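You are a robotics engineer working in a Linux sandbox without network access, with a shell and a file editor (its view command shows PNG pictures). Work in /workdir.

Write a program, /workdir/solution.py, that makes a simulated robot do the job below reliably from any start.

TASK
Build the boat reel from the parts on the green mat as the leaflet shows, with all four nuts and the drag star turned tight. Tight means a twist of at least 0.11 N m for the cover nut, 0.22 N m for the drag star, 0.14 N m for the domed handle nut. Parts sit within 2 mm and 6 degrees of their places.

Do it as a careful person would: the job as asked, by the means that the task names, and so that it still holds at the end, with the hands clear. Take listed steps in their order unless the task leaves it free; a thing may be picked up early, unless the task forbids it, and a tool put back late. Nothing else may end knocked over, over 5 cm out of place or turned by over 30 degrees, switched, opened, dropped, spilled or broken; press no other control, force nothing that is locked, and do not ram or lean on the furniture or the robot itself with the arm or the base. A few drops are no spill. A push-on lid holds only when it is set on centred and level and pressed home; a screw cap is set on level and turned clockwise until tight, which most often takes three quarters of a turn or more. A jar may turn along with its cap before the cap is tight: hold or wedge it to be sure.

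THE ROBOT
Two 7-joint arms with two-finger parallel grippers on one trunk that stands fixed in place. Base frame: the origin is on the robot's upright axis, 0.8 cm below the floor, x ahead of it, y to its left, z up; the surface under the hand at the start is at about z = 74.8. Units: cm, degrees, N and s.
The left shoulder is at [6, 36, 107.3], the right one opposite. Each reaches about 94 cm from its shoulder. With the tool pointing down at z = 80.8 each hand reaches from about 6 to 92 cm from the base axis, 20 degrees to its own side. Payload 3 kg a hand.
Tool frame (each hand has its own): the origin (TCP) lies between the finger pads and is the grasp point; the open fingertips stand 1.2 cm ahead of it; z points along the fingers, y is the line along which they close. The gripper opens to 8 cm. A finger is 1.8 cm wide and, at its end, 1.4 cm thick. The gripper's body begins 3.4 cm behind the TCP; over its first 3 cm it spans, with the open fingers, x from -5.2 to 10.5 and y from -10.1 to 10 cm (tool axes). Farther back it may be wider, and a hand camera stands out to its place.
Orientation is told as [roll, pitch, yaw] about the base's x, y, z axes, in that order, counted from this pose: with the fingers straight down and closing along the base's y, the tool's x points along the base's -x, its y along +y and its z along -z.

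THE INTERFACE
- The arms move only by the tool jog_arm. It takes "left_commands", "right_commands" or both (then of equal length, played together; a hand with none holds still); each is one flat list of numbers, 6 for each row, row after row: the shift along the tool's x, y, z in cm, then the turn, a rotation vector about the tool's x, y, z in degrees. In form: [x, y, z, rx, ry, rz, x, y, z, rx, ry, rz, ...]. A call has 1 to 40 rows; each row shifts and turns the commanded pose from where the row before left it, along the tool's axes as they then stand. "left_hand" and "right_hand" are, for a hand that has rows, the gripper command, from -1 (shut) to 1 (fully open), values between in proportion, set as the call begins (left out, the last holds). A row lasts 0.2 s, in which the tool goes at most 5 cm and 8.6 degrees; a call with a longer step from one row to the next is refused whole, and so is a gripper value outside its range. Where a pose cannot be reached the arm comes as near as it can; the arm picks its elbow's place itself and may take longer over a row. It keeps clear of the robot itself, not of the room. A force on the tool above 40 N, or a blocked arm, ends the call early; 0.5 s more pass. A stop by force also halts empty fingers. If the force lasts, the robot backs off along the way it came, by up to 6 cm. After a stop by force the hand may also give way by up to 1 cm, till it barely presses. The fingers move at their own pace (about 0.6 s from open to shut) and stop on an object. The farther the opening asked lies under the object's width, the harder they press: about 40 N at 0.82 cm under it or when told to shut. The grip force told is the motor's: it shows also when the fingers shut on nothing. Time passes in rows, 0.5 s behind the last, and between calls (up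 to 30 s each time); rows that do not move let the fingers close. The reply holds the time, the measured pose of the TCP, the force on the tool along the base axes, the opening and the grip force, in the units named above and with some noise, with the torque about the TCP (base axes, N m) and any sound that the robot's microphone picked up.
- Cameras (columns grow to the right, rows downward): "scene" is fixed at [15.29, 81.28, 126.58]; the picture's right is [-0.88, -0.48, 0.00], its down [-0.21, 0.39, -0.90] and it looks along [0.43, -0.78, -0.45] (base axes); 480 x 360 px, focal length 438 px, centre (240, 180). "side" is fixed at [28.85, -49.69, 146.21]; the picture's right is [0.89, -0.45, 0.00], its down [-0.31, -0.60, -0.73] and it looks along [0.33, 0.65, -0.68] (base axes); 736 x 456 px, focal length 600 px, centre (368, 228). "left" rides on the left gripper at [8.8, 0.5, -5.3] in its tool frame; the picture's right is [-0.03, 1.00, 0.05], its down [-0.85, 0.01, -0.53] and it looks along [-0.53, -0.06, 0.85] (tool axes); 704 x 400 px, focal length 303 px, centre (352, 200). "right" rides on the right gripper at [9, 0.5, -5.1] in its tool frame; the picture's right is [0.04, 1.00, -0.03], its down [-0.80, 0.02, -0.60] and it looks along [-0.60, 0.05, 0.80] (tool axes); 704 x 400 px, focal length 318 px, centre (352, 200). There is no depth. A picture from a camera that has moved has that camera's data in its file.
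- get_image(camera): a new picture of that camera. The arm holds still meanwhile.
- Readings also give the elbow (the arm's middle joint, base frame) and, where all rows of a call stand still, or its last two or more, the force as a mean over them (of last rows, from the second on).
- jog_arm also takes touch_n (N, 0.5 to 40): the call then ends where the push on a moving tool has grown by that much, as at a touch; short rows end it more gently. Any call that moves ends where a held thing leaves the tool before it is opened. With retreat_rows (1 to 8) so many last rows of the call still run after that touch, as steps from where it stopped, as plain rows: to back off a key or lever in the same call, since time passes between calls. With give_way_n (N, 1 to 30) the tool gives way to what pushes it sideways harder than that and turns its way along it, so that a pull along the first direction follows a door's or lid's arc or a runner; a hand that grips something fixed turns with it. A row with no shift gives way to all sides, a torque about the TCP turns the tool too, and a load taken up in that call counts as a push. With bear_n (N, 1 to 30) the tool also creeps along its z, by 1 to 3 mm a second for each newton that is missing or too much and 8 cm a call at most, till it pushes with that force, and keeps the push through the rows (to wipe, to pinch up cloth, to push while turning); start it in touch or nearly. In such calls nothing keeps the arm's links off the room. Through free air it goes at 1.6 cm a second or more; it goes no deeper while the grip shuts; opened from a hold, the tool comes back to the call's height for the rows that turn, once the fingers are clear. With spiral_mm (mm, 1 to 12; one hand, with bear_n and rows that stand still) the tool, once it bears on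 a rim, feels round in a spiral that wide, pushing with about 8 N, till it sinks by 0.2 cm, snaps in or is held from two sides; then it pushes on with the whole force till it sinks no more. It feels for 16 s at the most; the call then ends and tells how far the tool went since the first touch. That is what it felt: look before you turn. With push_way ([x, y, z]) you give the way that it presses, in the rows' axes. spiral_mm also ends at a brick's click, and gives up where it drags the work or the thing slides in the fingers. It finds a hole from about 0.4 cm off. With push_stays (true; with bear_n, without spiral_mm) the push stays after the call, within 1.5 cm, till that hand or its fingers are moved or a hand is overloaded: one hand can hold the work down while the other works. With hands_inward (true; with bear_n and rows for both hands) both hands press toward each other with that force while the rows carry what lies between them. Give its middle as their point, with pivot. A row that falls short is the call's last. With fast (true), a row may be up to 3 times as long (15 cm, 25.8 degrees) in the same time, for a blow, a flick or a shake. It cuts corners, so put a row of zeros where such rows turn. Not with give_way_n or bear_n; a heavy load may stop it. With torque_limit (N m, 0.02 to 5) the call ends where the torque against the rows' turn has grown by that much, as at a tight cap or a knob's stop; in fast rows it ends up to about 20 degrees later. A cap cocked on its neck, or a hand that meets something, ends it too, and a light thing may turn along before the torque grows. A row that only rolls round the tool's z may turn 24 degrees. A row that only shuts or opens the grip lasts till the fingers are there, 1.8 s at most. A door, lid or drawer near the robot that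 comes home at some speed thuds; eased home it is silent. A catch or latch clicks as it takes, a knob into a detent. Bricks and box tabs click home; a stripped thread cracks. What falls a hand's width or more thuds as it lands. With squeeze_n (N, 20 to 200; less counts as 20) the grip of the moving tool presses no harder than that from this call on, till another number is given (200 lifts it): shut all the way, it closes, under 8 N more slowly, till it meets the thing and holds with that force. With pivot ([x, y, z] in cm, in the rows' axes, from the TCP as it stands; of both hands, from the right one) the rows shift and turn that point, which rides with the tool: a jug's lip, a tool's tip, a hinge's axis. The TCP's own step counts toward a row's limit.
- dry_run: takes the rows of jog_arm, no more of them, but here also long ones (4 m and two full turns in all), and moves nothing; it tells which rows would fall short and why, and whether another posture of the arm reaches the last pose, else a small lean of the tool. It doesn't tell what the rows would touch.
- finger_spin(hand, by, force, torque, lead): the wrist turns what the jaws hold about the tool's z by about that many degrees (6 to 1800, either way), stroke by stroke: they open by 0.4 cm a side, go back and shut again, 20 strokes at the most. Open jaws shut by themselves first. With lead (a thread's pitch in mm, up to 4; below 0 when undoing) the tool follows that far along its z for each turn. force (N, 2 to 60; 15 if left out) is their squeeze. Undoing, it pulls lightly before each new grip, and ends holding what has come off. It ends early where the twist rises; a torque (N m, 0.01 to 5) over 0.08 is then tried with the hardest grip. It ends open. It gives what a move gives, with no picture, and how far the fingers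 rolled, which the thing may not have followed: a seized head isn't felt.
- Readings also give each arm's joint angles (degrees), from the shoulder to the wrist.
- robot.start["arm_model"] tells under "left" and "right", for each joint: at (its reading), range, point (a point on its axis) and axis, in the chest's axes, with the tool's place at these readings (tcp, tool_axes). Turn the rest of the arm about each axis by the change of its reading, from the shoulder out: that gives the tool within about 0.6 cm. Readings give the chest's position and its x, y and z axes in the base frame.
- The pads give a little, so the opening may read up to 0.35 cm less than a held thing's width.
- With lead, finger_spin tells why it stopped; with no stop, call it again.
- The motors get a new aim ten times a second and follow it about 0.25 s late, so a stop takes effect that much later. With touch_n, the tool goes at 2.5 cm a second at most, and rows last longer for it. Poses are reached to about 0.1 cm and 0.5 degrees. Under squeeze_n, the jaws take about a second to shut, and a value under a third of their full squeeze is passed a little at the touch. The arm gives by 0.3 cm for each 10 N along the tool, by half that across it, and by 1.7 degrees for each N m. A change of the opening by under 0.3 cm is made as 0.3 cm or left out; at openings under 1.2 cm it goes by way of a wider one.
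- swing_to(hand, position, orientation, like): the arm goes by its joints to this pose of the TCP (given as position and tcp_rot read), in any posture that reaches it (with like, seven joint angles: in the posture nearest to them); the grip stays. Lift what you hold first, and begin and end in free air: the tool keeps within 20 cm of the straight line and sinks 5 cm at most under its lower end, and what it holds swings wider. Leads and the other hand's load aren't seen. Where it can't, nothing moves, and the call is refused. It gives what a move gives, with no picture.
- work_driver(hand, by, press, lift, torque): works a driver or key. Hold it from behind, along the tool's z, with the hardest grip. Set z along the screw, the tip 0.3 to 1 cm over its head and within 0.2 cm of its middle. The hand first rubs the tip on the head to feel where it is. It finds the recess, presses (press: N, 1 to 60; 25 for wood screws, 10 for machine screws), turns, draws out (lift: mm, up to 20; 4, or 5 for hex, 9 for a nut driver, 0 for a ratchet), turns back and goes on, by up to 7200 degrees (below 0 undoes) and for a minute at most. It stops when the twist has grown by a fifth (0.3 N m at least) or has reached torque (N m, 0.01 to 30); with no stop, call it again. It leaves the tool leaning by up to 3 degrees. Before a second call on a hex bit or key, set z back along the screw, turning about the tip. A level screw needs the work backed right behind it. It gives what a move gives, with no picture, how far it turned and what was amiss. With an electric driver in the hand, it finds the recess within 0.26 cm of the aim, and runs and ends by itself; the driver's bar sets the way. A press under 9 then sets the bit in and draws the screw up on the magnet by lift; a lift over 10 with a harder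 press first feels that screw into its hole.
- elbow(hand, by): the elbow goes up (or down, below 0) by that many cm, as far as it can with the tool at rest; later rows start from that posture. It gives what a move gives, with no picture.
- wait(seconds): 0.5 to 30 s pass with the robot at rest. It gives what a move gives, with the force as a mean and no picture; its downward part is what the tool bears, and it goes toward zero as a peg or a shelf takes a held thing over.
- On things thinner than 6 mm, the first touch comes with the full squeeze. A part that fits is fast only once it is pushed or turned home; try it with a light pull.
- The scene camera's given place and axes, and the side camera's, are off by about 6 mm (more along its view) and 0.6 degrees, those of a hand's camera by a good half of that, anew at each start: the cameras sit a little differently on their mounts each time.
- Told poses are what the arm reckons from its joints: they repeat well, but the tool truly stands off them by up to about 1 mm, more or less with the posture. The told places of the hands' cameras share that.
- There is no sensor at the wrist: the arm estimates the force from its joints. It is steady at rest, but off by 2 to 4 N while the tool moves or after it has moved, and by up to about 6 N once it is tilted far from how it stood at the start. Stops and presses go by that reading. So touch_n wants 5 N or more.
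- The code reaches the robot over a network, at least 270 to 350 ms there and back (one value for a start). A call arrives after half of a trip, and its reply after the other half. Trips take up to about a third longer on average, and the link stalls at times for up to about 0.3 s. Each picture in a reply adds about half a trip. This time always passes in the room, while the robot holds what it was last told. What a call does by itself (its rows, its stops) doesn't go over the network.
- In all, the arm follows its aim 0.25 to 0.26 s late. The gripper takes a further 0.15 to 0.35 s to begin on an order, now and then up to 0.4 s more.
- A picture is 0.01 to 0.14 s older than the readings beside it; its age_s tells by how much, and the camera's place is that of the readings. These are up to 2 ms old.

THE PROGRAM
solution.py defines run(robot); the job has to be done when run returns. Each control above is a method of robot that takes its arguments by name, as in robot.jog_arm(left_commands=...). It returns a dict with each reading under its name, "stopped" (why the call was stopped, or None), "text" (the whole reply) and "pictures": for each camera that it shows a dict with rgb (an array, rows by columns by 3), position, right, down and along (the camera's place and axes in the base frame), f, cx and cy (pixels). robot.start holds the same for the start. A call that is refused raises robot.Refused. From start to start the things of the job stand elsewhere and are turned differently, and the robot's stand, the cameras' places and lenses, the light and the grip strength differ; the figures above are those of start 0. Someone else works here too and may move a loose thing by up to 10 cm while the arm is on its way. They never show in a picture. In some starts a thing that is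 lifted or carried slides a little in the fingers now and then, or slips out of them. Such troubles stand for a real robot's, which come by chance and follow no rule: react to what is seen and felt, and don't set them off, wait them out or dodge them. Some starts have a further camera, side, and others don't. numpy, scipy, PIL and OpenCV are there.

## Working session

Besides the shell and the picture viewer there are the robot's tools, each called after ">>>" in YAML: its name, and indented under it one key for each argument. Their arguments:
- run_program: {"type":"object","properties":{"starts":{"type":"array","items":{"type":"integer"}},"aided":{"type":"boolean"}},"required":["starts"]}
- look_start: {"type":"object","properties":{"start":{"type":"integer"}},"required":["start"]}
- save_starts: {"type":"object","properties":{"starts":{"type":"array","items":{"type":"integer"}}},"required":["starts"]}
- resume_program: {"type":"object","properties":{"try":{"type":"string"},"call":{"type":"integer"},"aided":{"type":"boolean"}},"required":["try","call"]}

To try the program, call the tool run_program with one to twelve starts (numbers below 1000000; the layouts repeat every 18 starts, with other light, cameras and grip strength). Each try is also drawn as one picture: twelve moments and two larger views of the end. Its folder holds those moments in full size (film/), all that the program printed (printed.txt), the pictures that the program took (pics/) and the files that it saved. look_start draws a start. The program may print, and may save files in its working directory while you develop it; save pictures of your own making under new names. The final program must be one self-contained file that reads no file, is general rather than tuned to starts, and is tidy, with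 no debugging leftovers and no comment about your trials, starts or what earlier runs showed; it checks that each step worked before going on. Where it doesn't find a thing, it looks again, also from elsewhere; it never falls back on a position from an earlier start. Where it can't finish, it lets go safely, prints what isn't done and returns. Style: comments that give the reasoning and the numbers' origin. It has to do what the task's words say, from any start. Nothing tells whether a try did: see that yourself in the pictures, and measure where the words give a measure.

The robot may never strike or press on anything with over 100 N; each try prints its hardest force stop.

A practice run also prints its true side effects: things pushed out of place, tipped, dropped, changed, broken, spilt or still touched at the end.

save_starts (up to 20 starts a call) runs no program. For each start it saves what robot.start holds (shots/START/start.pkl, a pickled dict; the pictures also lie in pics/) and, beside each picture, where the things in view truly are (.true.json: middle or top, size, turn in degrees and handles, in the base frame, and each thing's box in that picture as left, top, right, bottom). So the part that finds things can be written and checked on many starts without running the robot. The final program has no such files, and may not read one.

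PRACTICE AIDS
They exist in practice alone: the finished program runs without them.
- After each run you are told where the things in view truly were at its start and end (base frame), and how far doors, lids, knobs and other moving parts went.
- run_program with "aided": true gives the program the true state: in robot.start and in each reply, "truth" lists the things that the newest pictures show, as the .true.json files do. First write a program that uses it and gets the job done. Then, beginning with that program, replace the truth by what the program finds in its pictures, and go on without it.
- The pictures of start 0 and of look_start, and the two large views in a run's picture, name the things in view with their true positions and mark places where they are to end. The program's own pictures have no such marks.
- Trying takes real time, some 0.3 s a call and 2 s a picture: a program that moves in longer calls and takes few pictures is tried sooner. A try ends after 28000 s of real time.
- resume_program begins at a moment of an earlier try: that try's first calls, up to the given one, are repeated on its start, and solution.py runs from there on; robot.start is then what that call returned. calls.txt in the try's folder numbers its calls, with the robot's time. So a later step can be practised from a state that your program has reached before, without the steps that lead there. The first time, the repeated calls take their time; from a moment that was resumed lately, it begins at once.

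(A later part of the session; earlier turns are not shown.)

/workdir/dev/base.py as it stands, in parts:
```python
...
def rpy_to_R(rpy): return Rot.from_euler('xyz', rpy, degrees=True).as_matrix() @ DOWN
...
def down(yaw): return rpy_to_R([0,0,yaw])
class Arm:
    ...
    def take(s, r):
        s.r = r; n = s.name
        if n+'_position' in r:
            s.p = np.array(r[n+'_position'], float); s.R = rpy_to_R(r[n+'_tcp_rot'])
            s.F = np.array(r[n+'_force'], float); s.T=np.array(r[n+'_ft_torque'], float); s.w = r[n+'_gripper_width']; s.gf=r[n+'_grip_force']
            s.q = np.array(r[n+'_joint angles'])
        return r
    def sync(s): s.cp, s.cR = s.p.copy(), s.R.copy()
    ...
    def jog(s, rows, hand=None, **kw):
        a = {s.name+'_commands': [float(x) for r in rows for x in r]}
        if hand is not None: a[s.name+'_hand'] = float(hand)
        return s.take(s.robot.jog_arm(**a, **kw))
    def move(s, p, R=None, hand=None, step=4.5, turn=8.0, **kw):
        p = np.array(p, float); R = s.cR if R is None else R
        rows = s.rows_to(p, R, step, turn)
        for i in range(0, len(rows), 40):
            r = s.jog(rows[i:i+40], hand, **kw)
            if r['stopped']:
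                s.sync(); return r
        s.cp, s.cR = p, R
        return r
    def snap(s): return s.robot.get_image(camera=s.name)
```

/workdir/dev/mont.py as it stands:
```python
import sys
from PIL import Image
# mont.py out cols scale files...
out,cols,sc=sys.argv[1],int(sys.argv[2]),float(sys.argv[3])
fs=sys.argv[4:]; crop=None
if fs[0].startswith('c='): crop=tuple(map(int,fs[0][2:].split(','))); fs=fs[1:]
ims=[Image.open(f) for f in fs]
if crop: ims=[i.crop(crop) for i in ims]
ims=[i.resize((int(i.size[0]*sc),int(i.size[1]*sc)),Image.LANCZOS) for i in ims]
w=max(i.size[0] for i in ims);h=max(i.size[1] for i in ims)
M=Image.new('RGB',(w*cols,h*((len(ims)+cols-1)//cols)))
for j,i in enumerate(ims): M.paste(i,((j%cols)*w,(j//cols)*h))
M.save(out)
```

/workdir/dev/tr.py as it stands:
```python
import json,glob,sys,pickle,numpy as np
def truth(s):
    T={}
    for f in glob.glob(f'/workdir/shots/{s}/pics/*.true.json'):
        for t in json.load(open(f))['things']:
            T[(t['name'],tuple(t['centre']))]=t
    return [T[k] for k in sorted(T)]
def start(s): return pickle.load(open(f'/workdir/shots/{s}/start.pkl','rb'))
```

View /workdir/runs/004_start4/film.png

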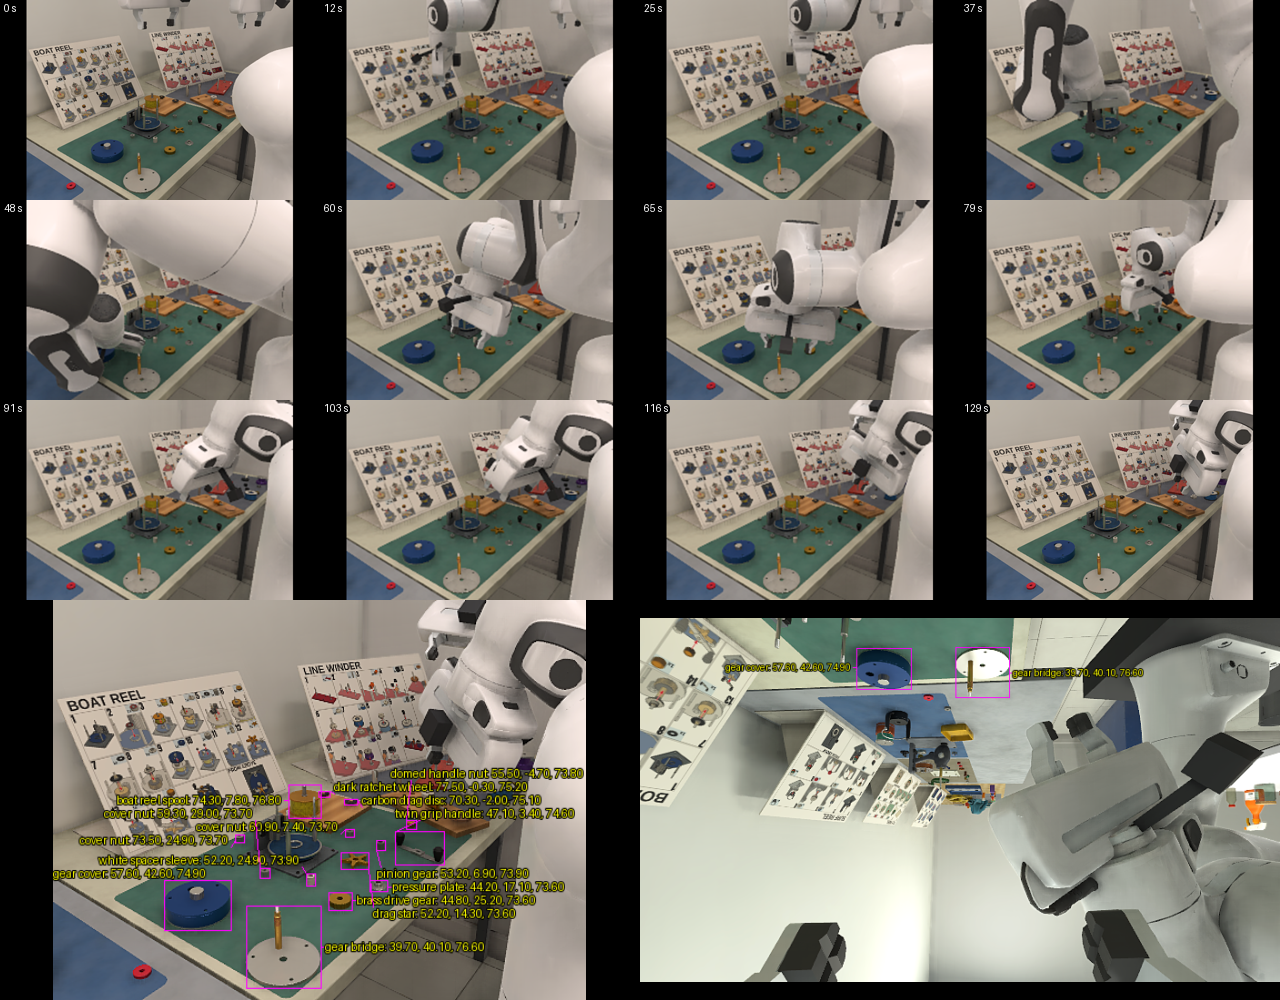

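```bash
cd /workdir && cat > dev/ba.py <<'E'
import pickle,numpy as np,cv2,sys,time
from scipy.spatial.transform import Rotation as Rot
from scipy.optimize import least_squares
np.set_printoptions(suppress=True,precision=3,linewidth=200)
L=pickle.load(open('runs/004_start4/log.pkl','rb'))
idx=list(range(12))
sift=cv2.SIFT_create(contrastThreshold=0.015,enable_precise_upscale=True)
K=[]
for i in idx:
    p=L[i]; g=cv2.cvtColor(p['rgb'],cv2.COLOR_RGB2GRAY)
    k,d=sift.detectAndCompute(g,None); K.append((np.array([a.pt for a in k]),d))
    p['C']=Rot.from_matrix(np.array([p['right'],p['down'],p['along']]).T).as_matrix()
    print(i,len(k),p['R'].T@(p['position']-p['p']),Rot.from_matrix(p['R'].T@p['C']).as_rotvec(degrees=True),p['f'],p['age_s'])
bf=cv2.BFMatcher()
M=[]
for a in idx:
  for b in idx:
    if a<b:
      for m,n in bf.knnMatch(K[a][1],K[b][1],k=2):
        if m.distance<0.75*n.distance: M.append([a,b,*K[a][0][m.queryIdx],*K[b][0][m.trainIdx]])
M=np.array(M); M=M[np.hypot(M[:,2]-M[:,4],M[:,3]-M[:,5])>5]
P=np.array([L[i]['position'] for i in idx]); C=np.array([L[i]['C'] for i in idx]); f=L[0]['f']
def res(x,M,full=False):
    Cc=C@Rot.from_rotvec(x[3:6],degrees=True).as_matrix(); Pc=P+C@x[:3]
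    if len(x)>10:
        y=x[10:].reshape(-1,6); Pc=Pc+y[:,:3]; Cc=Rot.from_rotvec(y[:,3:],degrees=True).as_matrix()@Cc
    def ray(i,uv):
        q=(uv-[351.5+x[8],199.5+x[9]])/(f*(1+x[6]/100)); q=q*(1+x[7]/100*(q**2).sum(1))[:,None]
        r=np.einsum('nij,nj->ni',Cc[i],np.c_[q,np.ones(len(q))]); return r/np.linalg.norm(r,axis=1)[:,None]
    a,b=M[:,0].astype(int),M[:,1].astype(int)
    ra,rb=ray(a,M[:,2:4]),ray(b,M[:,4:6]); n=np.cross(ra,rb); nn=np.linalg.norm(n,axis=1); d=Pc[b]-Pc[a]
    ta=(np.cross(d,rb)*n).sum(1)/nn**2; tb=(np.cross(d,ra)*n).sum(1)/nn**2
    e=(d*n).sum(1)/nn/np.maximum(np.hypot(ta,tb),10)*f
    if full: return e,Pc[a]+ra*ta[:,None],ta
    return e
for free in ([0,1,2,3,4,5],[0,1,2,3,4,5,6],[0,1,2,3,4,5,6,7],list(range(10))):
  x=np.zeros(10)
  for th in (8,3,1.5):
    e,X,ta=res(x,M,True); m=M[(abs(e)<th)&(ta>8)&(ta<90)]
    def g(y):
        z=x.copy(); z[free]=y; return res(z,m)
    r=least_squares(g,x[free],loss='soft_l1',f_scale=th/6); x[free]=r.x
  print(len(m),len(M),x,np.median(abs(r.fun)))
x0=x
x=np.r_[x,np.zeros(6*len(idx))]
r=least_squares(lambda y:np.r_[res(y,m),y[10:]*0.15/0.05],x,loss='soft_l1',f_scale=.3)
print(r.x[:10],np.median(abs(r.fun))); print(r.x[10:].reshape(-1,6))
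E
python3 dev/ba.py
```

```text
0 646 [ 8.776  0.129 -5.188] [-31.893 -28.708  87.442] 276.2 0.038
1 705 [ 8.718  0.096 -5.17 ] [-31.988 -28.709  87.618] 276.2 0.046
2 876 [ 8.73  0.   -5.14] [-31.965 -28.538  87.375] 276.2 0.044
3 793 [ 8.708  0.057 -5.13 ] [-31.931 -28.636  87.428] 276.2 0.025
4 649 [ 8.744  0.038 -5.12 ] [-31.923 -28.71   87.313] 276.2 0.036
5 469 [ 8.75   0.079 -5.09 ] [-31.958 -28.738  87.37 ] 276.2 0.044
6 575 [ 8.702  0.1   -5.21 ] [-31.794 -28.814  87.736] 276.2 0.028
7 444 [ 8.716  0.119 -5.171] [-31.871 -28.722  87.7  ] 276.2 0.033
8 899 [ 8.764  0.117 -5.179] [-31.955 -28.73   87.682] 276.2 0.045
9 726 [ 8.684  0.129 -5.105] [-31.994 -28.855  87.636] 276.2 0.033
10 935 [ 8.753  0.024 -5.151] [-32.132 -28.668  87.489] 276.2 0.04
11 1100 [ 8.771  0.042 -5.142] [-32.133 -28.429  87.573] 276.2 0.026
1298 3450 [-0.07  -0.077  0.439  0.032  0.563 -0.321  0.     0.     0.     0.   ] 0.18947168800449615
1298 3450 [-0.072 -0.086  0.433  0.018  0.565 -0.324  0.11   0.     0.     0.   ] 0.18689919570778601
1298 3450 [-0.093 -0.084 -0.183  0.052  0.606 -0.416  1.998 -1.82   0.     0.   ] 0.20626831214476046
1299 3450 [-0.09  -0.083 -0.173  0.087  0.625 -0.431  2.002 -1.876  0.135 -0.203] 0.20446109180894353
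[-0.113 -0.036 -0.085 -0.021  0.661 -0.536  2.467 -1.916  0.023  0.228] 0.14603000935375807
[[ 0.07  -0.105  0.025  0.099  0.197  0.026]
 [ 0.019  0.01   0.031 -0.021  0.073 -0.013]
 [ 0.001  0.025  0.017 -0.019 -0.004 -0.016]
 [-0.06   0.018 -0.022 -0.072 -0.076  0.002]
 [-0.014 -0.052  0.007  0.023 -0.029  0.019]
 [ 0.029 -0.023  0.053  0.011  0.029  0.028]
 [ 0.002  0.041 -0.007 -0.09  -0.034  0.028]
 [-0.009  0.031  0.047 -0.051  0.103  0.021]
 [-0.018  0.02  -0.108  0.004 -0.133 -0.04 ]
 [-0.025  0.018 -0.018 -0.045 -0.034 -0.006]
 [ 0.007  0.006 -0.075  0.051  0.01  -0.02 ]
 [ 0.002 -0.022  0.013  0.068 -0.025 -0.026]]
```

```bash
cd /workdir && cat > dev/lines.py <<'E'
import pickle,numpy as np,cv2,sys,glob
from scipy.ndimage import map_coordinates,gaussian_filter
from tr import *
np.set_printoptions(suppress=True,precision=3,linewidth=200)
def bows(rgb,f):
    g=cv2.cvtColor(rgb,cv2.COLOR_RGB2GRAY); G=gaussian_filter(g.astype(float),0.7)
    ls=cv2.createLineSegmentDetector().detect(g)[0][:,0]; out=[]
    for l in ls:
        a,b=l[:2],l[2:]; n=np.linalg.norm(b-a)
        if n<170: continue
        t=(b-a)/n; nn=np.array([-t[1],t[0]]); d=(a-[352,200])@nn
        s=np.arange(5,n-5); o=np.arange(-3,3.01,.25)
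        P=a+s[:,None,None]*t+o[None,:,None]*nn
        pr=map_coordinates(G,[P[...,1],P[...,0]],order=3); gr=np.gradient(pr,axis=1); gr*=np.sign(gr.mean()); gr=np.clip(gr-0.4*gr.max(1)[:,None],0,None)
        off=(gr*o).sum(1)/(gr.sum(1)+1e-9); c=np.polyfit(s,off,2); r=np.std(off-np.polyval(c,s))
        if abs(d)>70 and r<.25: out.append((n,d,c[0]*f*f/d,r))
    return out
L=pickle.load(open('/workdir/runs/004_start4/log.pkl','rb'))
o=np.array([b for p in L if p['arm']=='left' for b in bows(p['rgb'],p['f'])]); print(len(o),np.percentile(o[:,2],[10,25,50,75,90]))
for s in range(14):
    d=start(s)
    print(s,[(c,np.round([b[2] for b in bows(d['pictures'][c]['rgb'],d['pictures'][c]['f'])],3).tolist()) for c in('left','right')])
E
cd dev; python3 lines.py
```

```text
85 [-0.003 -0.001  0.     0.001  0.004]
0 [('left', [0.003, -0.003, 0.001]), ('right', [])]
1 [('left', [-0.003, -0.0]), ('right', [0.0])]
2 [('left', [-0.004, -0.003, 0.003]), ('right', [])]
3 [('left', [-0.007, 0.004, -0.0, -0.003, 0.002]), ('right', [])]
4 [('left', [-0.002, 0.001, 0.004]), ('right', [-0.001])]
5 [('left', [-0.003, -0.005]), ('right', [0.0, 0.001])]
6 [('left', [-0.002, 0.001, 0.0, 0.003, -0.0, 0.0]), ('right', [-0.0, -0.0])]
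7 [('left', [0.003, 0.007, -0.002]), ('right', [])]
8 [('left', [0.002, 0.012, 0.001, -0.002, -0.006]), ('right', [-0.001, -0.013, 0.007, 0.029, -0.017])]
9 [('left', [-0.003, 0.013, -0.003]), ('right', [-0.001, 0.0, 0.003, 0.01])]
10 [('left', [-0.001]), ('right', [0.003])]
11 [('left', [-0.017, -0.006, -0.0, -0.001, 0.001, 0.002, -0.004, -0.006]), ('right', [])]
12 [('left', [-0.001, 0.004, -0.0, -0.0]), ('right', [-0.0])]
13 [('left', [-0.002, -0.003, -0.002, -0.009]), ('right', [-0.005, 0.0, 0.001, -0.001, -0.002, 0.001])]
```

```bash
cd /workdir && python3 - <<'E'
s=open('dev/base.py').read()
s=s.replace("""        s.cp, s.cR = p, R
        return r
""","""        s.cp, s.cR = p, R
        if np.linalg.norm(s.p-p)>0.6 or Rot.from_matrix(s.R.T@R).magnitude()>0.03:
            print('SHORT',r['text']); s.sync()
        return r
""")
s+="""np.set_printoptions(suppress=True,precision=2,linewidth=200)
STD=('time_s','left_','right_','chest','left joints','right joints')
def extra(r): return [l for l in r['text'].split('\\n') if not l.startswith(STD)]
"""
open('dev/base.py','w').write(s)
E
cat > dev/e3.py <<'E'
import pickle
def run(robot):
    L = Arm(robot,'left'); Rr=Arm(robot,'right')
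    log=[]
    def mount(A):
        pic = robot.start['pictures'][A.name]
        A.cam = A.R.T @ (pic['position']-A.p); A.CR = A.R.T @ np.array([pic['right'],pic['down'],pic['along']]).T
    mount(L); mount(Rr)
    def err(A,tag): print(tag,A.r['time_s'],np.round(A.p-A.cp,2),np.round(Rot.from_matrix(A.R@A.cR.T).as_rotvec(degrees=True),2),A.F,A.T,A.w,A.gf,extra(A.r))
    def snap(A,tag):
        A.take(robot.wait(seconds=0.5))
        p=A.snap()['pictures'][A.name]; p=dict(p); p.update(tag=tag,arm=A.name,p=A.p,R=A.R,q=A.q,w=A.w,r=A.r); log.append(p)
    def look(A,P,d,yaw,tilt,tag):
        R=down(yaw)@Rot.from_euler('y',tilt,degrees=True).as_matrix(); al=R@A.CR[:,2]
        r=A.move(np.array(P)-al*d-R@A.cam,R); snap(A,tag)
    r=robot.dry_run(left_commands=[-30,0,0,0,0,0,-10,0,0,0,0,0,-10,0,0,0,0,0,0,0,0,0,0,-150]); print(r)
    L.move([48,33,85],down(0),hand=-1); err(L,'move')
    for i in range(4): L.take(robot.wait(seconds=0.5)); err(L,'wait')
    for d in ([.1,0,0],[0,.1,0],[-.03,0,0],[0,-.03,0],[0,0,.05],[1,0,0],[0,-1,0],[0,0,-3],[0,0,-4]):
        L.move(L.cp+d); err(L,str(d)); L.take(robot.wait(seconds=0.5)); err(L,'   wait')
    snap(L,'self')
    L.move([49,32,75.5]); snap(L,'self')
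    r=L.jog([[0,0,.1,0,0,0]]*25,touch_n=5); err(L,'touch'); print(r['stopped'],r.keys()); L.take(robot.wait(seconds=0.5)); err(L,'   wait')
    r=L.jog([[0,0,-.5,0,0,0]]); err(L,'up.5'); L.take(robot.wait(seconds=0.5)); err(L,'   wait')
    r=L.jog([[0,0,.5,0,0,0]]*4,touch_n=5); err(L,'touch'); L.take(robot.wait(seconds=0.5)); err(L,'   wait')
    r=L.jog([[0,0,-.5,0,0,0]]); err(L,'up.5'); L.take(robot.wait(seconds=0.5)); err(L,'   wait')
    r=L.jog([[0,0,0,0,0,0]]*10,bear_n=10); err(L,'bear'); L.take(robot.wait(seconds=0.5)); err(L,'   wait')
    r=L.jog([[0,0,-.5,0,0,0]]); err(L,'up.5'); L.take(robot.wait(seconds=0.5)); err(L,'   wait')
    for i in range(8):
        r=L.jog([[0,0,.1,0,0,0]]+[[0]*6]*3); err(L,'dn.1')
    r=L.jog([[0,0,-2,0,0,0]]); L.take(robot.wait(seconds=0.5)); L.sync()
    L.move([50,30,95],down(0),hand=1)
    for yaw,tilt,d in ((0,0,17),(60,0,17),(0,25,17),(-70,0,17),(-140,0,17)):
        look(L,[56.1,40.5,76],d,yaw,tilt,'cover')
    L.move([50,35,92],down(-90))
    for yaw,tilt,d in ((-90,0,17),(-160,0,17),(-90,15,17),(-20,25,16),(60,15,16)):
        look(L,[39.7,40.1,78],d,yaw,tilt,'bridge')
    L.move([45,25,90],down(0))
    for P in ([47,25,74],[47,16,74],[49,4,75],[54,-2,75]):
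        for yaw,tilt,d in ((0,28,14),(0,-5,14)):
            look(L,P,d,yaw,tilt,'parts')
    L.move([48,5,92],down(0))
    L.move([48,20,105],down(0))
    Rr.move([60,-10,95],down(0))
    for P,yaw,tilt,d in (([73,-1,75],0,-15,14),([73,-1,75],20,-25,15)):
        look(Rr,P,d,yaw,tilt,'board')
    Rr.move([55,-20,100],down(0))
    L.move([55,8,95],rpy_to_R([-45,0,0])@Rot.from_euler('z',90,degrees=True).as_matrix())
    look(Rr,[55,8,95],17,90,-10,'fingers')
    for g in (-0.5,-1):
        L.move(L.cp,hand=g); snap(Rr,'fingers'); snap(L,'self'); err(L,'grip')
    L.move(L.cp,hand=0); snap(Rr,'fingers'); snap(L,'self')
    pickle.dump(log,open('log.pkl','wb'))
E
cat dev/base.py dev/e3.py > solution.py
```

```text
(no output)
```

>>> run_program:
  starts: [4]
  aided: true

```text
start 4: the program ran to its end; ended at 196 s after 137 calls; force stops 0; side effects: none; picture: runs/005_start4/film.png
truly, at the start (base frame, cm): red sealed bearing middle [75.6, 18.2, 73.6], turned -35.0 degrees; boat reel spool middle [74.3, 7.8, 76.8], turned -77.0 degrees; gear bridge middle [39.7, 40.1, 76.6], turned 67.0 degrees; pinion gear middle [53.2, 6.9, 73.9], turned -139.0 degrees; dark ratchet wheel middle [77.5, -0.3, 75.2], turned -79.0 degrees; brass drive gear middle [44.8, 25.2, 73.6], turned -78.0 degrees; carbon drag disc middle [70.3, -2.0, 75.1], turned 113.0 degrees; pressure plate middle [44.2, 17.1, 73.6], turned -40.0 degrees; gear cover middle [56.1, 40.5, 74.9], turned 93.0 degrees; white spacer sleeve middle [52.2, 24.9, 73.9], turned 104.0 degrees; twin grip handle middle [47.1, 3.4, 74.6], turned 2.0 degrees; cover nut middle [60.9, 7.4, 73.7], turned 147.0 degrees; cover nut middle [73.5, 24.9, 73.7], turned -91.0 degrees; cover nut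 middle [59.3, 29.0, 73.7], turned -78.0 degrees; drag star middle [52.2, 14.3, 73.6], turned -93.0 degrees; domed handle nut middle [55.5, -4.7, 73.8], turned 80.0 degrees
truly, at the end (base frame, cm): red sealed bearing middle [75.6, 18.2, 73.6], turned -35.0 degrees; boat reel spool middle [74.3, 7.8, 76.8], turned -77.0 degrees; gear bridge middle [39.7, 40.1, 76.6], turned 67.0 degrees; pinion gear middle [53.2, 6.9, 73.9], turned -139.0 degrees; dark ratchet wheel middle [77.5, -0.3, 75.2], turned -79.0 degrees; brass drive gear middle [44.8, 25.2, 73.6], turned -78.0 degrees; carbon drag disc middle [70.3, -2.0, 75.1], turned 113.0 degrees; pressure plate middle [44.2, 17.1, 73.6], turned -40.0 degrees; gear cover middle [56.1, 40.5, 74.9], turned 93.0 degrees; white spacer sleeve middle [52.2, 24.9, 73.9], turned 104.0 degrees; twin grip handle middle [47.1, 3.4, 74.6], turned 2.0 degrees; cover nut middle [60.9, 7.4, 73.7], turned 147.0 degrees; cover nut middle [73.5, 24.9, 73.7], turned -91.0 degrees; cover nut middle [59.3, 29.0, 73.7], turned -78.0 degrees; drag star middle [52.2, 14.3, 73.6], turned -93.0 degrees; domed handle nut middle [55.5, -4.7, 73.8], turned 80.0 degrees
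grip_force', 'left_joint angles', 'left_elbow', 'right_position', 'right_tcp_rot', 'right_force', 'right_ft_torque', 'right_gripper_width', 'right_grip_force', 'right_joint angles', 'right_elbow', "left joints allow a turn about the tool's z of", 'chest position', 'chest axes', 'stopped in row 13 (left hand)', 'truth', 'pictures'])
   wait 39.7 [-0.01  0.02 -1.07] [-0.1  0.  -0.1] [ 0.2 -0.3  0.1] [-0.15  0.02  0.14] 0.0 23.3 []
up.5 40.8 [-0.05  0.01 -0.63] [-0.1  0.  -0.1] [ 0.1 -0.7 -0.3] [-0.02  0.06  0.  ] 0.0 23.0 []
   wait 42.2 [-0.04  0.01 -0.63] [-0.1  0.  -0.1] [ 0.1 -0.9 -0.4] [0.   0.03 0.  ] 0.0 22.8 []
touch 43.7 [ 0.03  0.01 -1.09] [-0.1  0.  -0.1] [-0.5 -0.9  0.5] [0.02 0.01 0.15] 0.0 23.4 ["stopped in row 3 (left hand): the force on the tool changed by as much as was asked; the commanded pose now lies on the row's line, as far along as the tool got"]
   wait 45.0 [ 0.03  0.01 -1.08] [-0.1  0.  -0.1] [ 0.  -1.3 -0.7] [-0.01  0.01  0.15] 0.0 23.0 []
up.5 46.1 [-0.03  0.03 -0.56] [-0.1  0.  -0.1] [ 0.2 -1.  -1.3] [-0.09  0.04 -0.06] 0.0 22.7 []
   wait 47.5 [-0.01  0.03 -0.57] [-0.1  0.  -0.1] [ 0.2 -0.8 -1.2] [-0.12  0.05 -0.06] 0.0 23.6 []
bear 50.5 [ 0.03  0.01 -1.06] [-0.  -0.1 -0.1] [-3.9 -0.6 10.3] [0.02 0.08 0.17] 0.0 22.9 []
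   wait 51.9 [ 0.03  0.01 -1.06] [-0.  -0.1 -0.1] [-3.9 -0.7 10.2] [0.02 0.08 0.17] 0.0 23.8 []
up.5 52.9 [ 0.01  0.02 -0.99] [-0.1  0.  -0.1] [ 0.3 -1.  -0.7] [0.   0.   0.09] 0.0 23.7 []
   wait 54.4 [ 0.02  0.02 -0.98] [-0.1  0.  -0.1] [ 0.4 -0.9 -0.7] [-0.02  0.    0.09] 0.0 22.9 []
dn.1 56.1 [ 0.05  0.01 -1.07] [-0.1  0.  -0.1] [ 0.5 -1.  -0.7] [0.07 0.05 0.03] 0.0 23.3 []
dn.1 57.8 [ 0.05  0.01 -1.08] [ 0.   0.  -0.1] [-0.3 -1.   1.9] [0.11 0.04 0.03] 0.0 23.5 []
dn.1 59.4 [ 0.05  0.   -1.08] [-0.  -0.1 -0.1] [-1.2 -0.8  4.5] [0.12 0.05 0.05] 0.0 23.5 []
dn.1 61.1 [ 0.05  0.   -1.08] [-0.  -0.1 -0.1] [-2.  -0.7  7.1] [0.12 0.09 0.04] 0.0 23.8 []
dn.1 62.9 [ 0.05  0.   -1.08] [-0.  -0.1 -0.1] [-3.2 -0.5 10. ] [0.12 0.07 0.04] 0.0 24.0 []
dn.1 64.5 [ 0.05  0.   -1.08] [-0.  -0.1 -0.1] [-3.9 -0.2 12.6] [0.11 0.11 0.03] 0.0 23.7 []
dn.1 66.2 [ 0.05  0.   -1.08] [-0.  -0.1 -0.1] [-4.5 -0.1 15.1] [0.1  0.16 0.05] 0.0 23.3 []
dn.1 67.8 [ 0.05  0.   -1.08] [-0.  -0.1 -0.1] [-5.4 -0.2 17.9] [0.13 0.17 0.05] 0.0 22.9 []
grip 184.9 [-0.14 -0.11  0.07] [-0.1  -0.14  0.24] [ 1.9 -0.2 -0.9] [-0.21  0.22 -0.13] 2.05 0.2 []
grip 190.3 [-0.14 -0.11  0.07] [-0.1  -0.14  0.24] [ 2.  -0.2 -1. ] [-0.2   0.22 -0.13] 0.0 20.8 []
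```

```bash
cd /workdir && d=$(ls -d runs/* | tail -1); head -34 $d/printed.txt | cut -c1-900; python3 dev/mont.py v/a.png 3 1 $(ls $d/pics/*.png | tail -n 9)
```

```text
{'stopped': None, 'text': 'left hand would fall short: row 2, 3, 4 (row 2: the arm is stretched; short by 3.9 cm and 0.0 degrees; no clear posture reaches the last pose from here)', 'left hand would fall short': 'row 2, 3, 4 (row 2: the arm is stretched; short by 3.9 cm and 0.0 degrees; no clear posture reaches the last pose from here)', 'truth': [{'name': 'red sealed bearing', 'centre': [75.6, 18.2, 73.6], 'size': [2.1, 2.1, 0.9], 'yaw': -35.0, 'tilt': 0, 'foot_top_z': [73.1, 74.1]}, {'name': 'boat reel spool', 'centre': [74.3, 7.8, 76.8], 'size': [6.6, 6.6, 6.9], 'yaw': -77.0, 'tilt': 0, 'foot_top_z': [73.3, 80.2]}, {'name': 'gear bridge', 'centre': [39.7, 40.1, 76.6], 'size': [9.7, 9.7, 7.0], 'yaw': 67.0, 'tilt': 0, 'foot_top_z': [73.1, 80.1]}, {'name': 'pinion gear', 'centre': [53.2, 6.9, 73.9], 'size': [1.5, 1.5, 1.4], 'yaw': -139.0, 'tilt': 0, 'foot_top_z': [73.2, 74.6]}, {'name': 
move 2.5 [-0.05 -0.02 -0.02] [-0.1  0.1  0. ] [ 0.1 -1.4 -0.7] [-0.03 -0.01 -0.07] 0.0 23.7 []
wait 3.9 [-0.06 -0.01 -0.05] [-0.1  0.  -0.1] [ 0.3 -1.4 -1.1] [-0.03 -0.01 -0.12] 0.0 23.2 []
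wait 5.2 [-0.06 -0.01 -0.04] [-0.1  0.  -0.1] [ 0.3 -1.5 -1.1] [-0.02 -0.01 -0.12] 0.0 23.6 []
wait 6.6 [-0.06 -0.01 -0.04] [-0.1  0.  -0.1] [ 0.4 -1.3 -1.2] [-0.04 -0.01 -0.12] 0.0 23.4 []
wait 7.9 [-0.06 -0.01 -0.04] [-0.1  0.  -0.1] [ 0.5 -1.4 -1.1] [-0.02  0.01 -0.11] 0.0 23.3 []
[0.1, 0, 0] 8.9 [-0.01  0.01 -0.06] [-0.1  0.  -0.1] [ 0.4 -1.1 -1. ] [-0.14 -0.02 -0.03] 0.0 23.6 []
   wait 10.3 [-0.01  0.01 -0.05] [-0.1  0.  -0.1] [ 0.4 -1.1 -1. ] [-0.14 -0.05 -0.05] 0.0 23.4 []
[0, 0.1, 0] 11.3 [-0.01  0.05 -0.06] [-0.1  0.  -0.1] [ 0.7 -1.6 -0.8] [-0.02 -0.06 -0.05] 0.0 23.8 []
   wait 12.7 [-0.01  0.05 -0.06] [-0.1  0.  -0.1] [ 0.7 -1.6 -0.8] [-0.02 -0.07 -0.05] 0.0 23.5 []
[-0.03, 0, 0] 13.8 [ 0.02  0.05 -0.06] [-0.1  0.  -0.1] [ 0.6 -1.6 -0.9] [-0.01 -0.07 -0.05] 0.0 23.7 []
   wait 15.1 [ 0.02  0.05 -0.06] [-0.1  0.  -0.1] [ 0.7 -1.7 -0.8] [ 0.   -0.07 -0.05] 0.0 23.4 []
[0, -0.03, 0] 16.2 [-0.06  0.01 -0.06] [-0.1  0.  -0.1] [ 0.8 -1.5 -1. ] [ 0.04  0.01 -0.04] 0.0 23.5 []
   wait 17.7 [-0.06  0.01 -0.06] [-0.1  0.  -0.1] [ 0.7 -1.6 -1. ] [ 0.05  0.   -0.03] 0.0 24.0 []
[0, 0, 0.05] 18.8 [-0.06  0.   -0.02] [-0.1  0.  -0.1] [ 0.6 -1.3 -0.6] [ 0.03 -0.02 -0.1 ] 0.0 23.6 []
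   wait 20.1 [-0.06  0.   -0.03] [-0.1  0.  -0.1] [ 0.4 -1.2 -0.9] [ 0.02 -0.04 -0.11] 0.0 23.6 []
[1, 0, 0] 21.1 [0.01 0.03 0.02] [-0.1  0.  -0.1] [ 0.1 -0.7 -1. ] [-0.13 -0.03  0.14] 0.0 23.7 []
   wait 22.5 [0.   0.02 0.  ] [-0.1  0.  -0.1] [ 0.  -0.8 -0.8] [-0.11 -0.03  0.15] 0.0 23.6 []
[0, -1, 0] 23.6 [-0.06  0.03 -0.01] [-0.1  0.  -0.1] [-0.7 -1.6 -0.6] [0.14 0.03 0.11] 0.0 22.9 []
   wait 25.1 [-0.06  0.04 -0.01] [-0.1  0.  -0.1] [-0.7 -1.7 -0.5] [0.14 0.03 0.11] 0.0 24.1 []
[0, 0, -3] 26.1 [0.   0.04 0.03] [-0.1  0.  -0.1] [-0.1 -1.1 -1. ] [0.07 0.03 0.01] 0.0 23.0 []
   wait 27.5 [-0.02  0.04  0.01] [-0.1  0.  -0.1] [-0.1 -0.7 -1.3] [0.06 0.03 0.  ] 0.0 23.5 []
[0, 0, -4] 28.6 [-0.02  0.02 -0.01] [-0.1  0.  -0.1] [ 0.1 -0.7  0.1] [-0.07  0.08  0.09] 0.0 22.9 []
   wait 30.0 [-0.03  0.04 -0.03] [-0.1  0.  -0.1] [ 0.6 -0.7  0. ] [-0.05  0.08  0.1 ] 0.0 23.1 []
touch 38.3 [-0.01  0.01 -1.07] [-0.1  0.  -0.1] [ 0.2 -0.3 -0.1] [-0.16  0.02  0.14] 0.0 23.3 ["stopped in row 13 (left hand): the force on the tool changed by as much as was asked; the commanded pose now lies on the row's line, as far along as the tool got"]
stopped in row 13 (left hand): the force on the tool changed by as much as was asked; the commanded pose now lies on the row's line, as far along as the tool got dict_keys(['stopped', 'text', 'time_s', 'left_position', 'left_tcp_rot', 'left_force', 'left_ft_torque', 'left_gripper_width', 'left_grip_force', 'left_joint angles', 'left_elbow', 'right_position', 'right_tcp_rot', 'right_force', 'right_ft_torque', 'right_gripper_width', 'right_grip_force', 'right_joint angles', 'right_elbow', "left joints allow a turn about the tool's z of", 'chest position', 'chest axes', 'stopped in row 13 (left hand)', 'truth', 'pictures'])
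   wait 39.7 [-0.01  0.02 -1.07] [-0.1  0.  -0.1] [ 0.2 -0.3  0.1] [-0.15  0.02  0.14] 0.0 23.3 []
up.5 40.8 [-0.05  0.01 -0.63] [-0.1  0.  -0.1] [ 0.1 -0.7 -0.3] [-0.02  0.06  0.  ] 0.0 23.0 []
   wait 42.2 [-0.04  0.01 -0.63] [-0.1  0.  -0.1] [ 0.1 -0.9 -0.4] [0.   0.03 0.  ] 0.0 22.8 []
touch 43.7 [ 0.03  0.01 -1.09] [-0.1  0.  -0.1] [-0.5 -0.9  0.5] [0.02 0.01 0.15] 0.0 23.4 ["stopped in row 3 (left hand): the force on the tool changed by as much as was asked; the commanded pose now lies on the row's line, as far along as the tool got"]
   wait 45.0 [ 0.03  0.01 -1.08] [-0.1  0.  -0.1] [ 0.  -1.3 -0.7] [-0.01  0.01  0.15] 0.0 23.0 []
up.5 46.1 [-0.03  0.03 -0.56] [-0.1  0.  -0.1] [ 0.2 -1.  -1.3] [-0.09  0.04 -0.06] 0.0 22.7 []
   wait 47.5 [-0.01  0.03 -0.57] [-0.1  0.  -0.1] [ 0.2 -0.8 -1.2] [-0.12  0.05 -0.06] 0.0 23.6 []
bear 50.5 [ 0.03  0.01 -1.06] [-0.  -0.1 -0.1] [-3.9 -0.6 10.3] [0.02 0.08 0.17] 0.0 22.9 []
```

View /workdir/v/a.png

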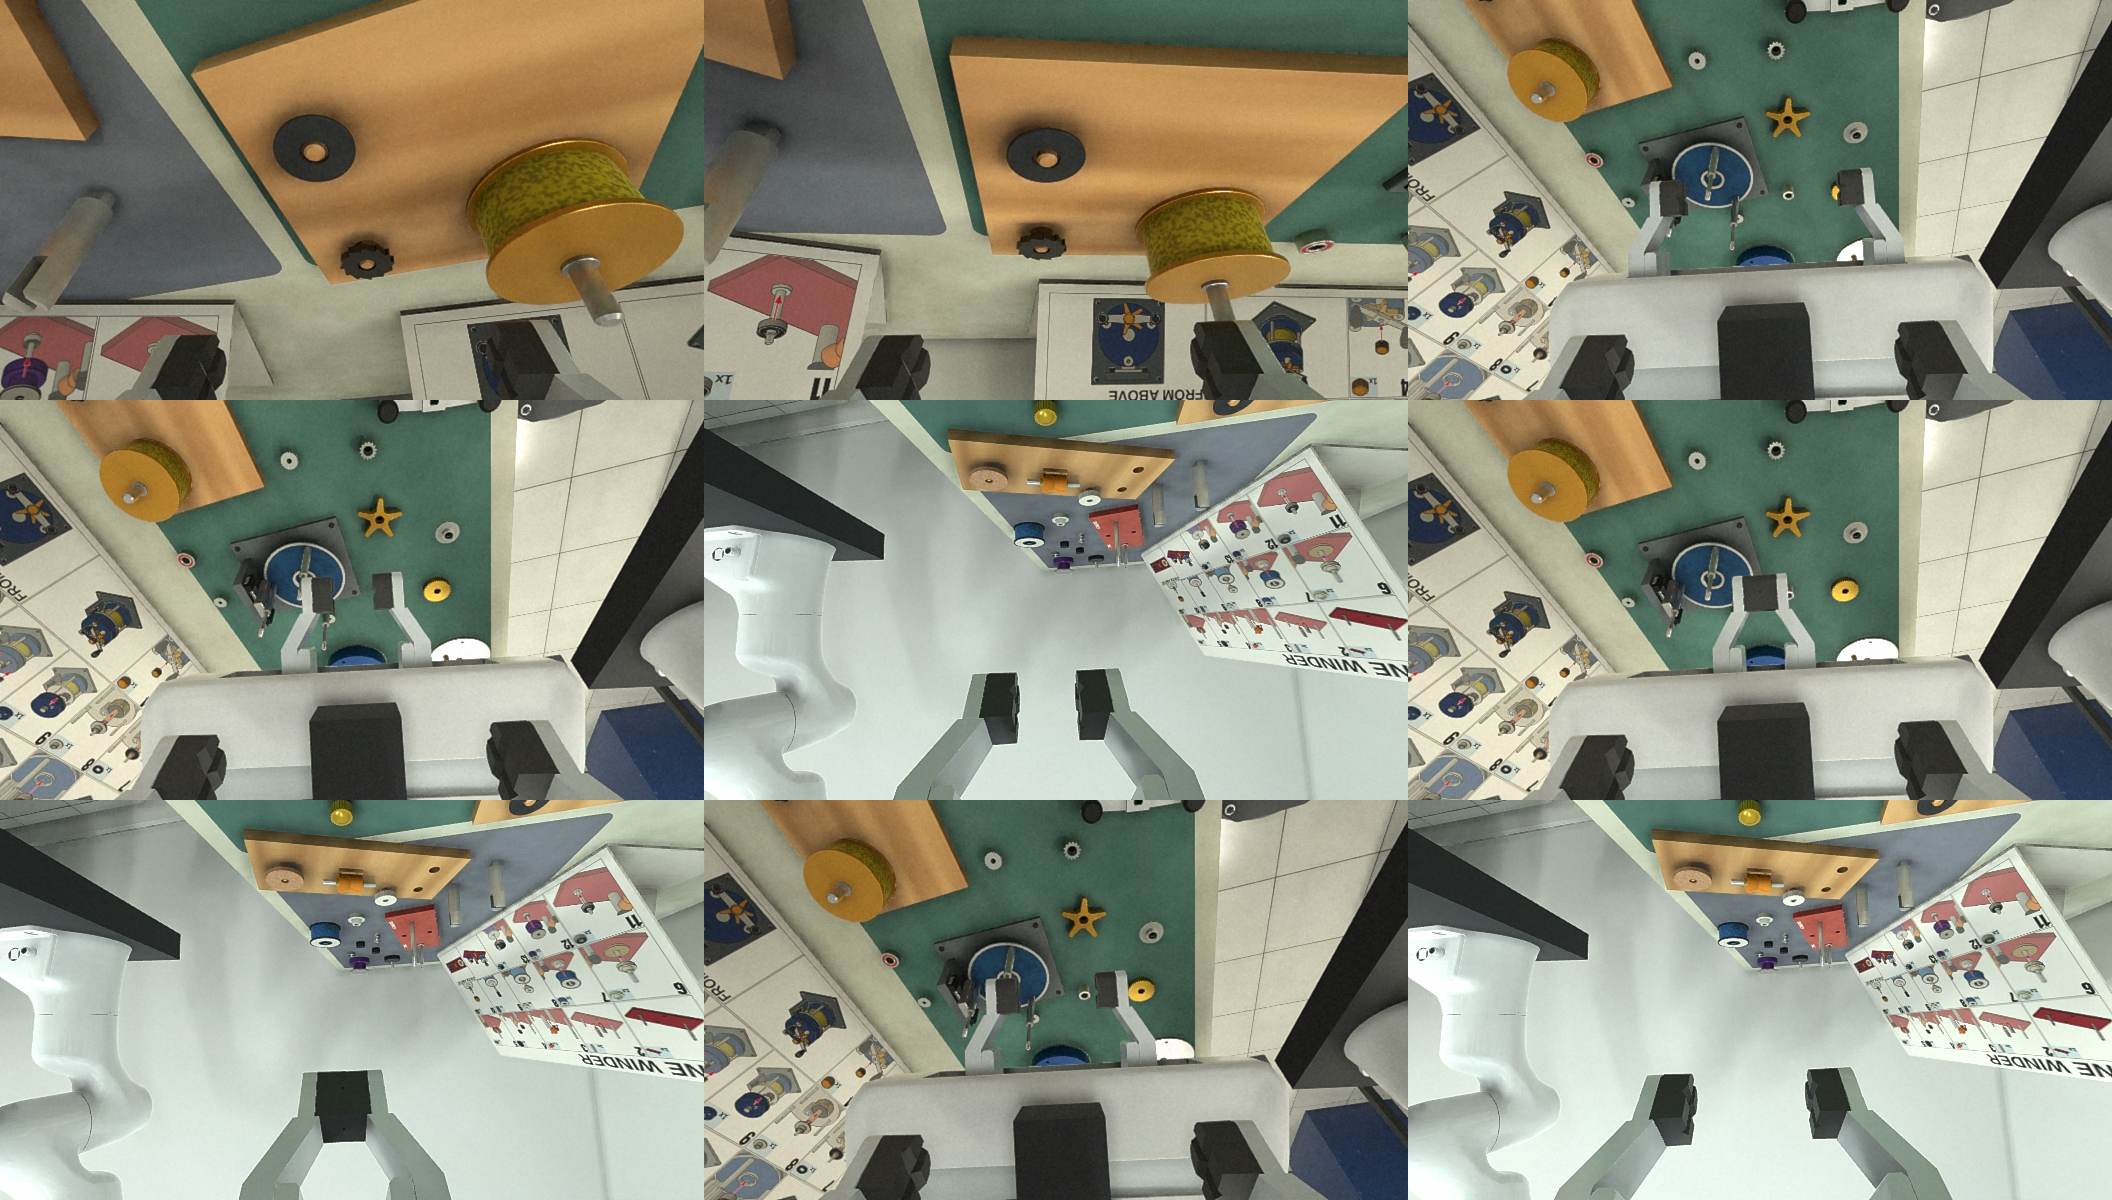

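```bash
cd /workdir && python3 - <<'E'
import pickle,numpy as np,cv2
L=pickle.load(open('runs/005_start4/log.pkl','rb'))
print([(i,p['tag']) for i,p in enumerate(L)])
def sv(n,ims,c):
    rows=[np.hstack(ims[i:i+c]) for i in range(0,len(ims),c)]
    cv2.imwrite(n,np.vstack(rows)[...,::-1])
sv('v/a.png',[L[i]['rgb'] for i in (4,9,11,12,13,14,15,16,17,18,19,10)],3)
def z(im,x,y,w,h,s,g=0.55): return cv2.resize((255*(im[y:y+h,x:x+w]/255.)**g).astype('u1'),None,fx=s,fy=s,interpolation=cv2.INTER_CUBIC)
sv('v/b.png',[z(L[4]['rgb'],150,255,120,110,5),z(L[4]['rgb'],420,250,120,110,5),z(L[24]['rgb'],280,255,120,110,5),z(L[26]['rgb'],280,255,120,110,5),z(L[23]['rgb'],292,150,120,110,5),z(L[22]['rgb'],400,150,120,110,5)],3)
E
```

```text
[(0, 'self'), (1, 'self'), (2, 'cover'), (3, 'cover'), (4, 'cover'), (5, 'cover'), (6, 'cover'), (7, 'bridge'), (8, 'bridge'), (9, 'bridge'), (10, 'bridge'), (11, 'bridge'), (12, 'parts'), (13, 'parts'), (14, 'parts'), (15, 'parts'), (16, 'parts'), (17, 'parts'), (18, 'parts'), (19, 'parts'), (20, 'board'), (21, 'board'), (22, 'fingers'), (23, 'fingers'), (24, 'self'), (25, 'fingers'), (26, 'self'), (27, 'fingers'), (28, 'self')]
```

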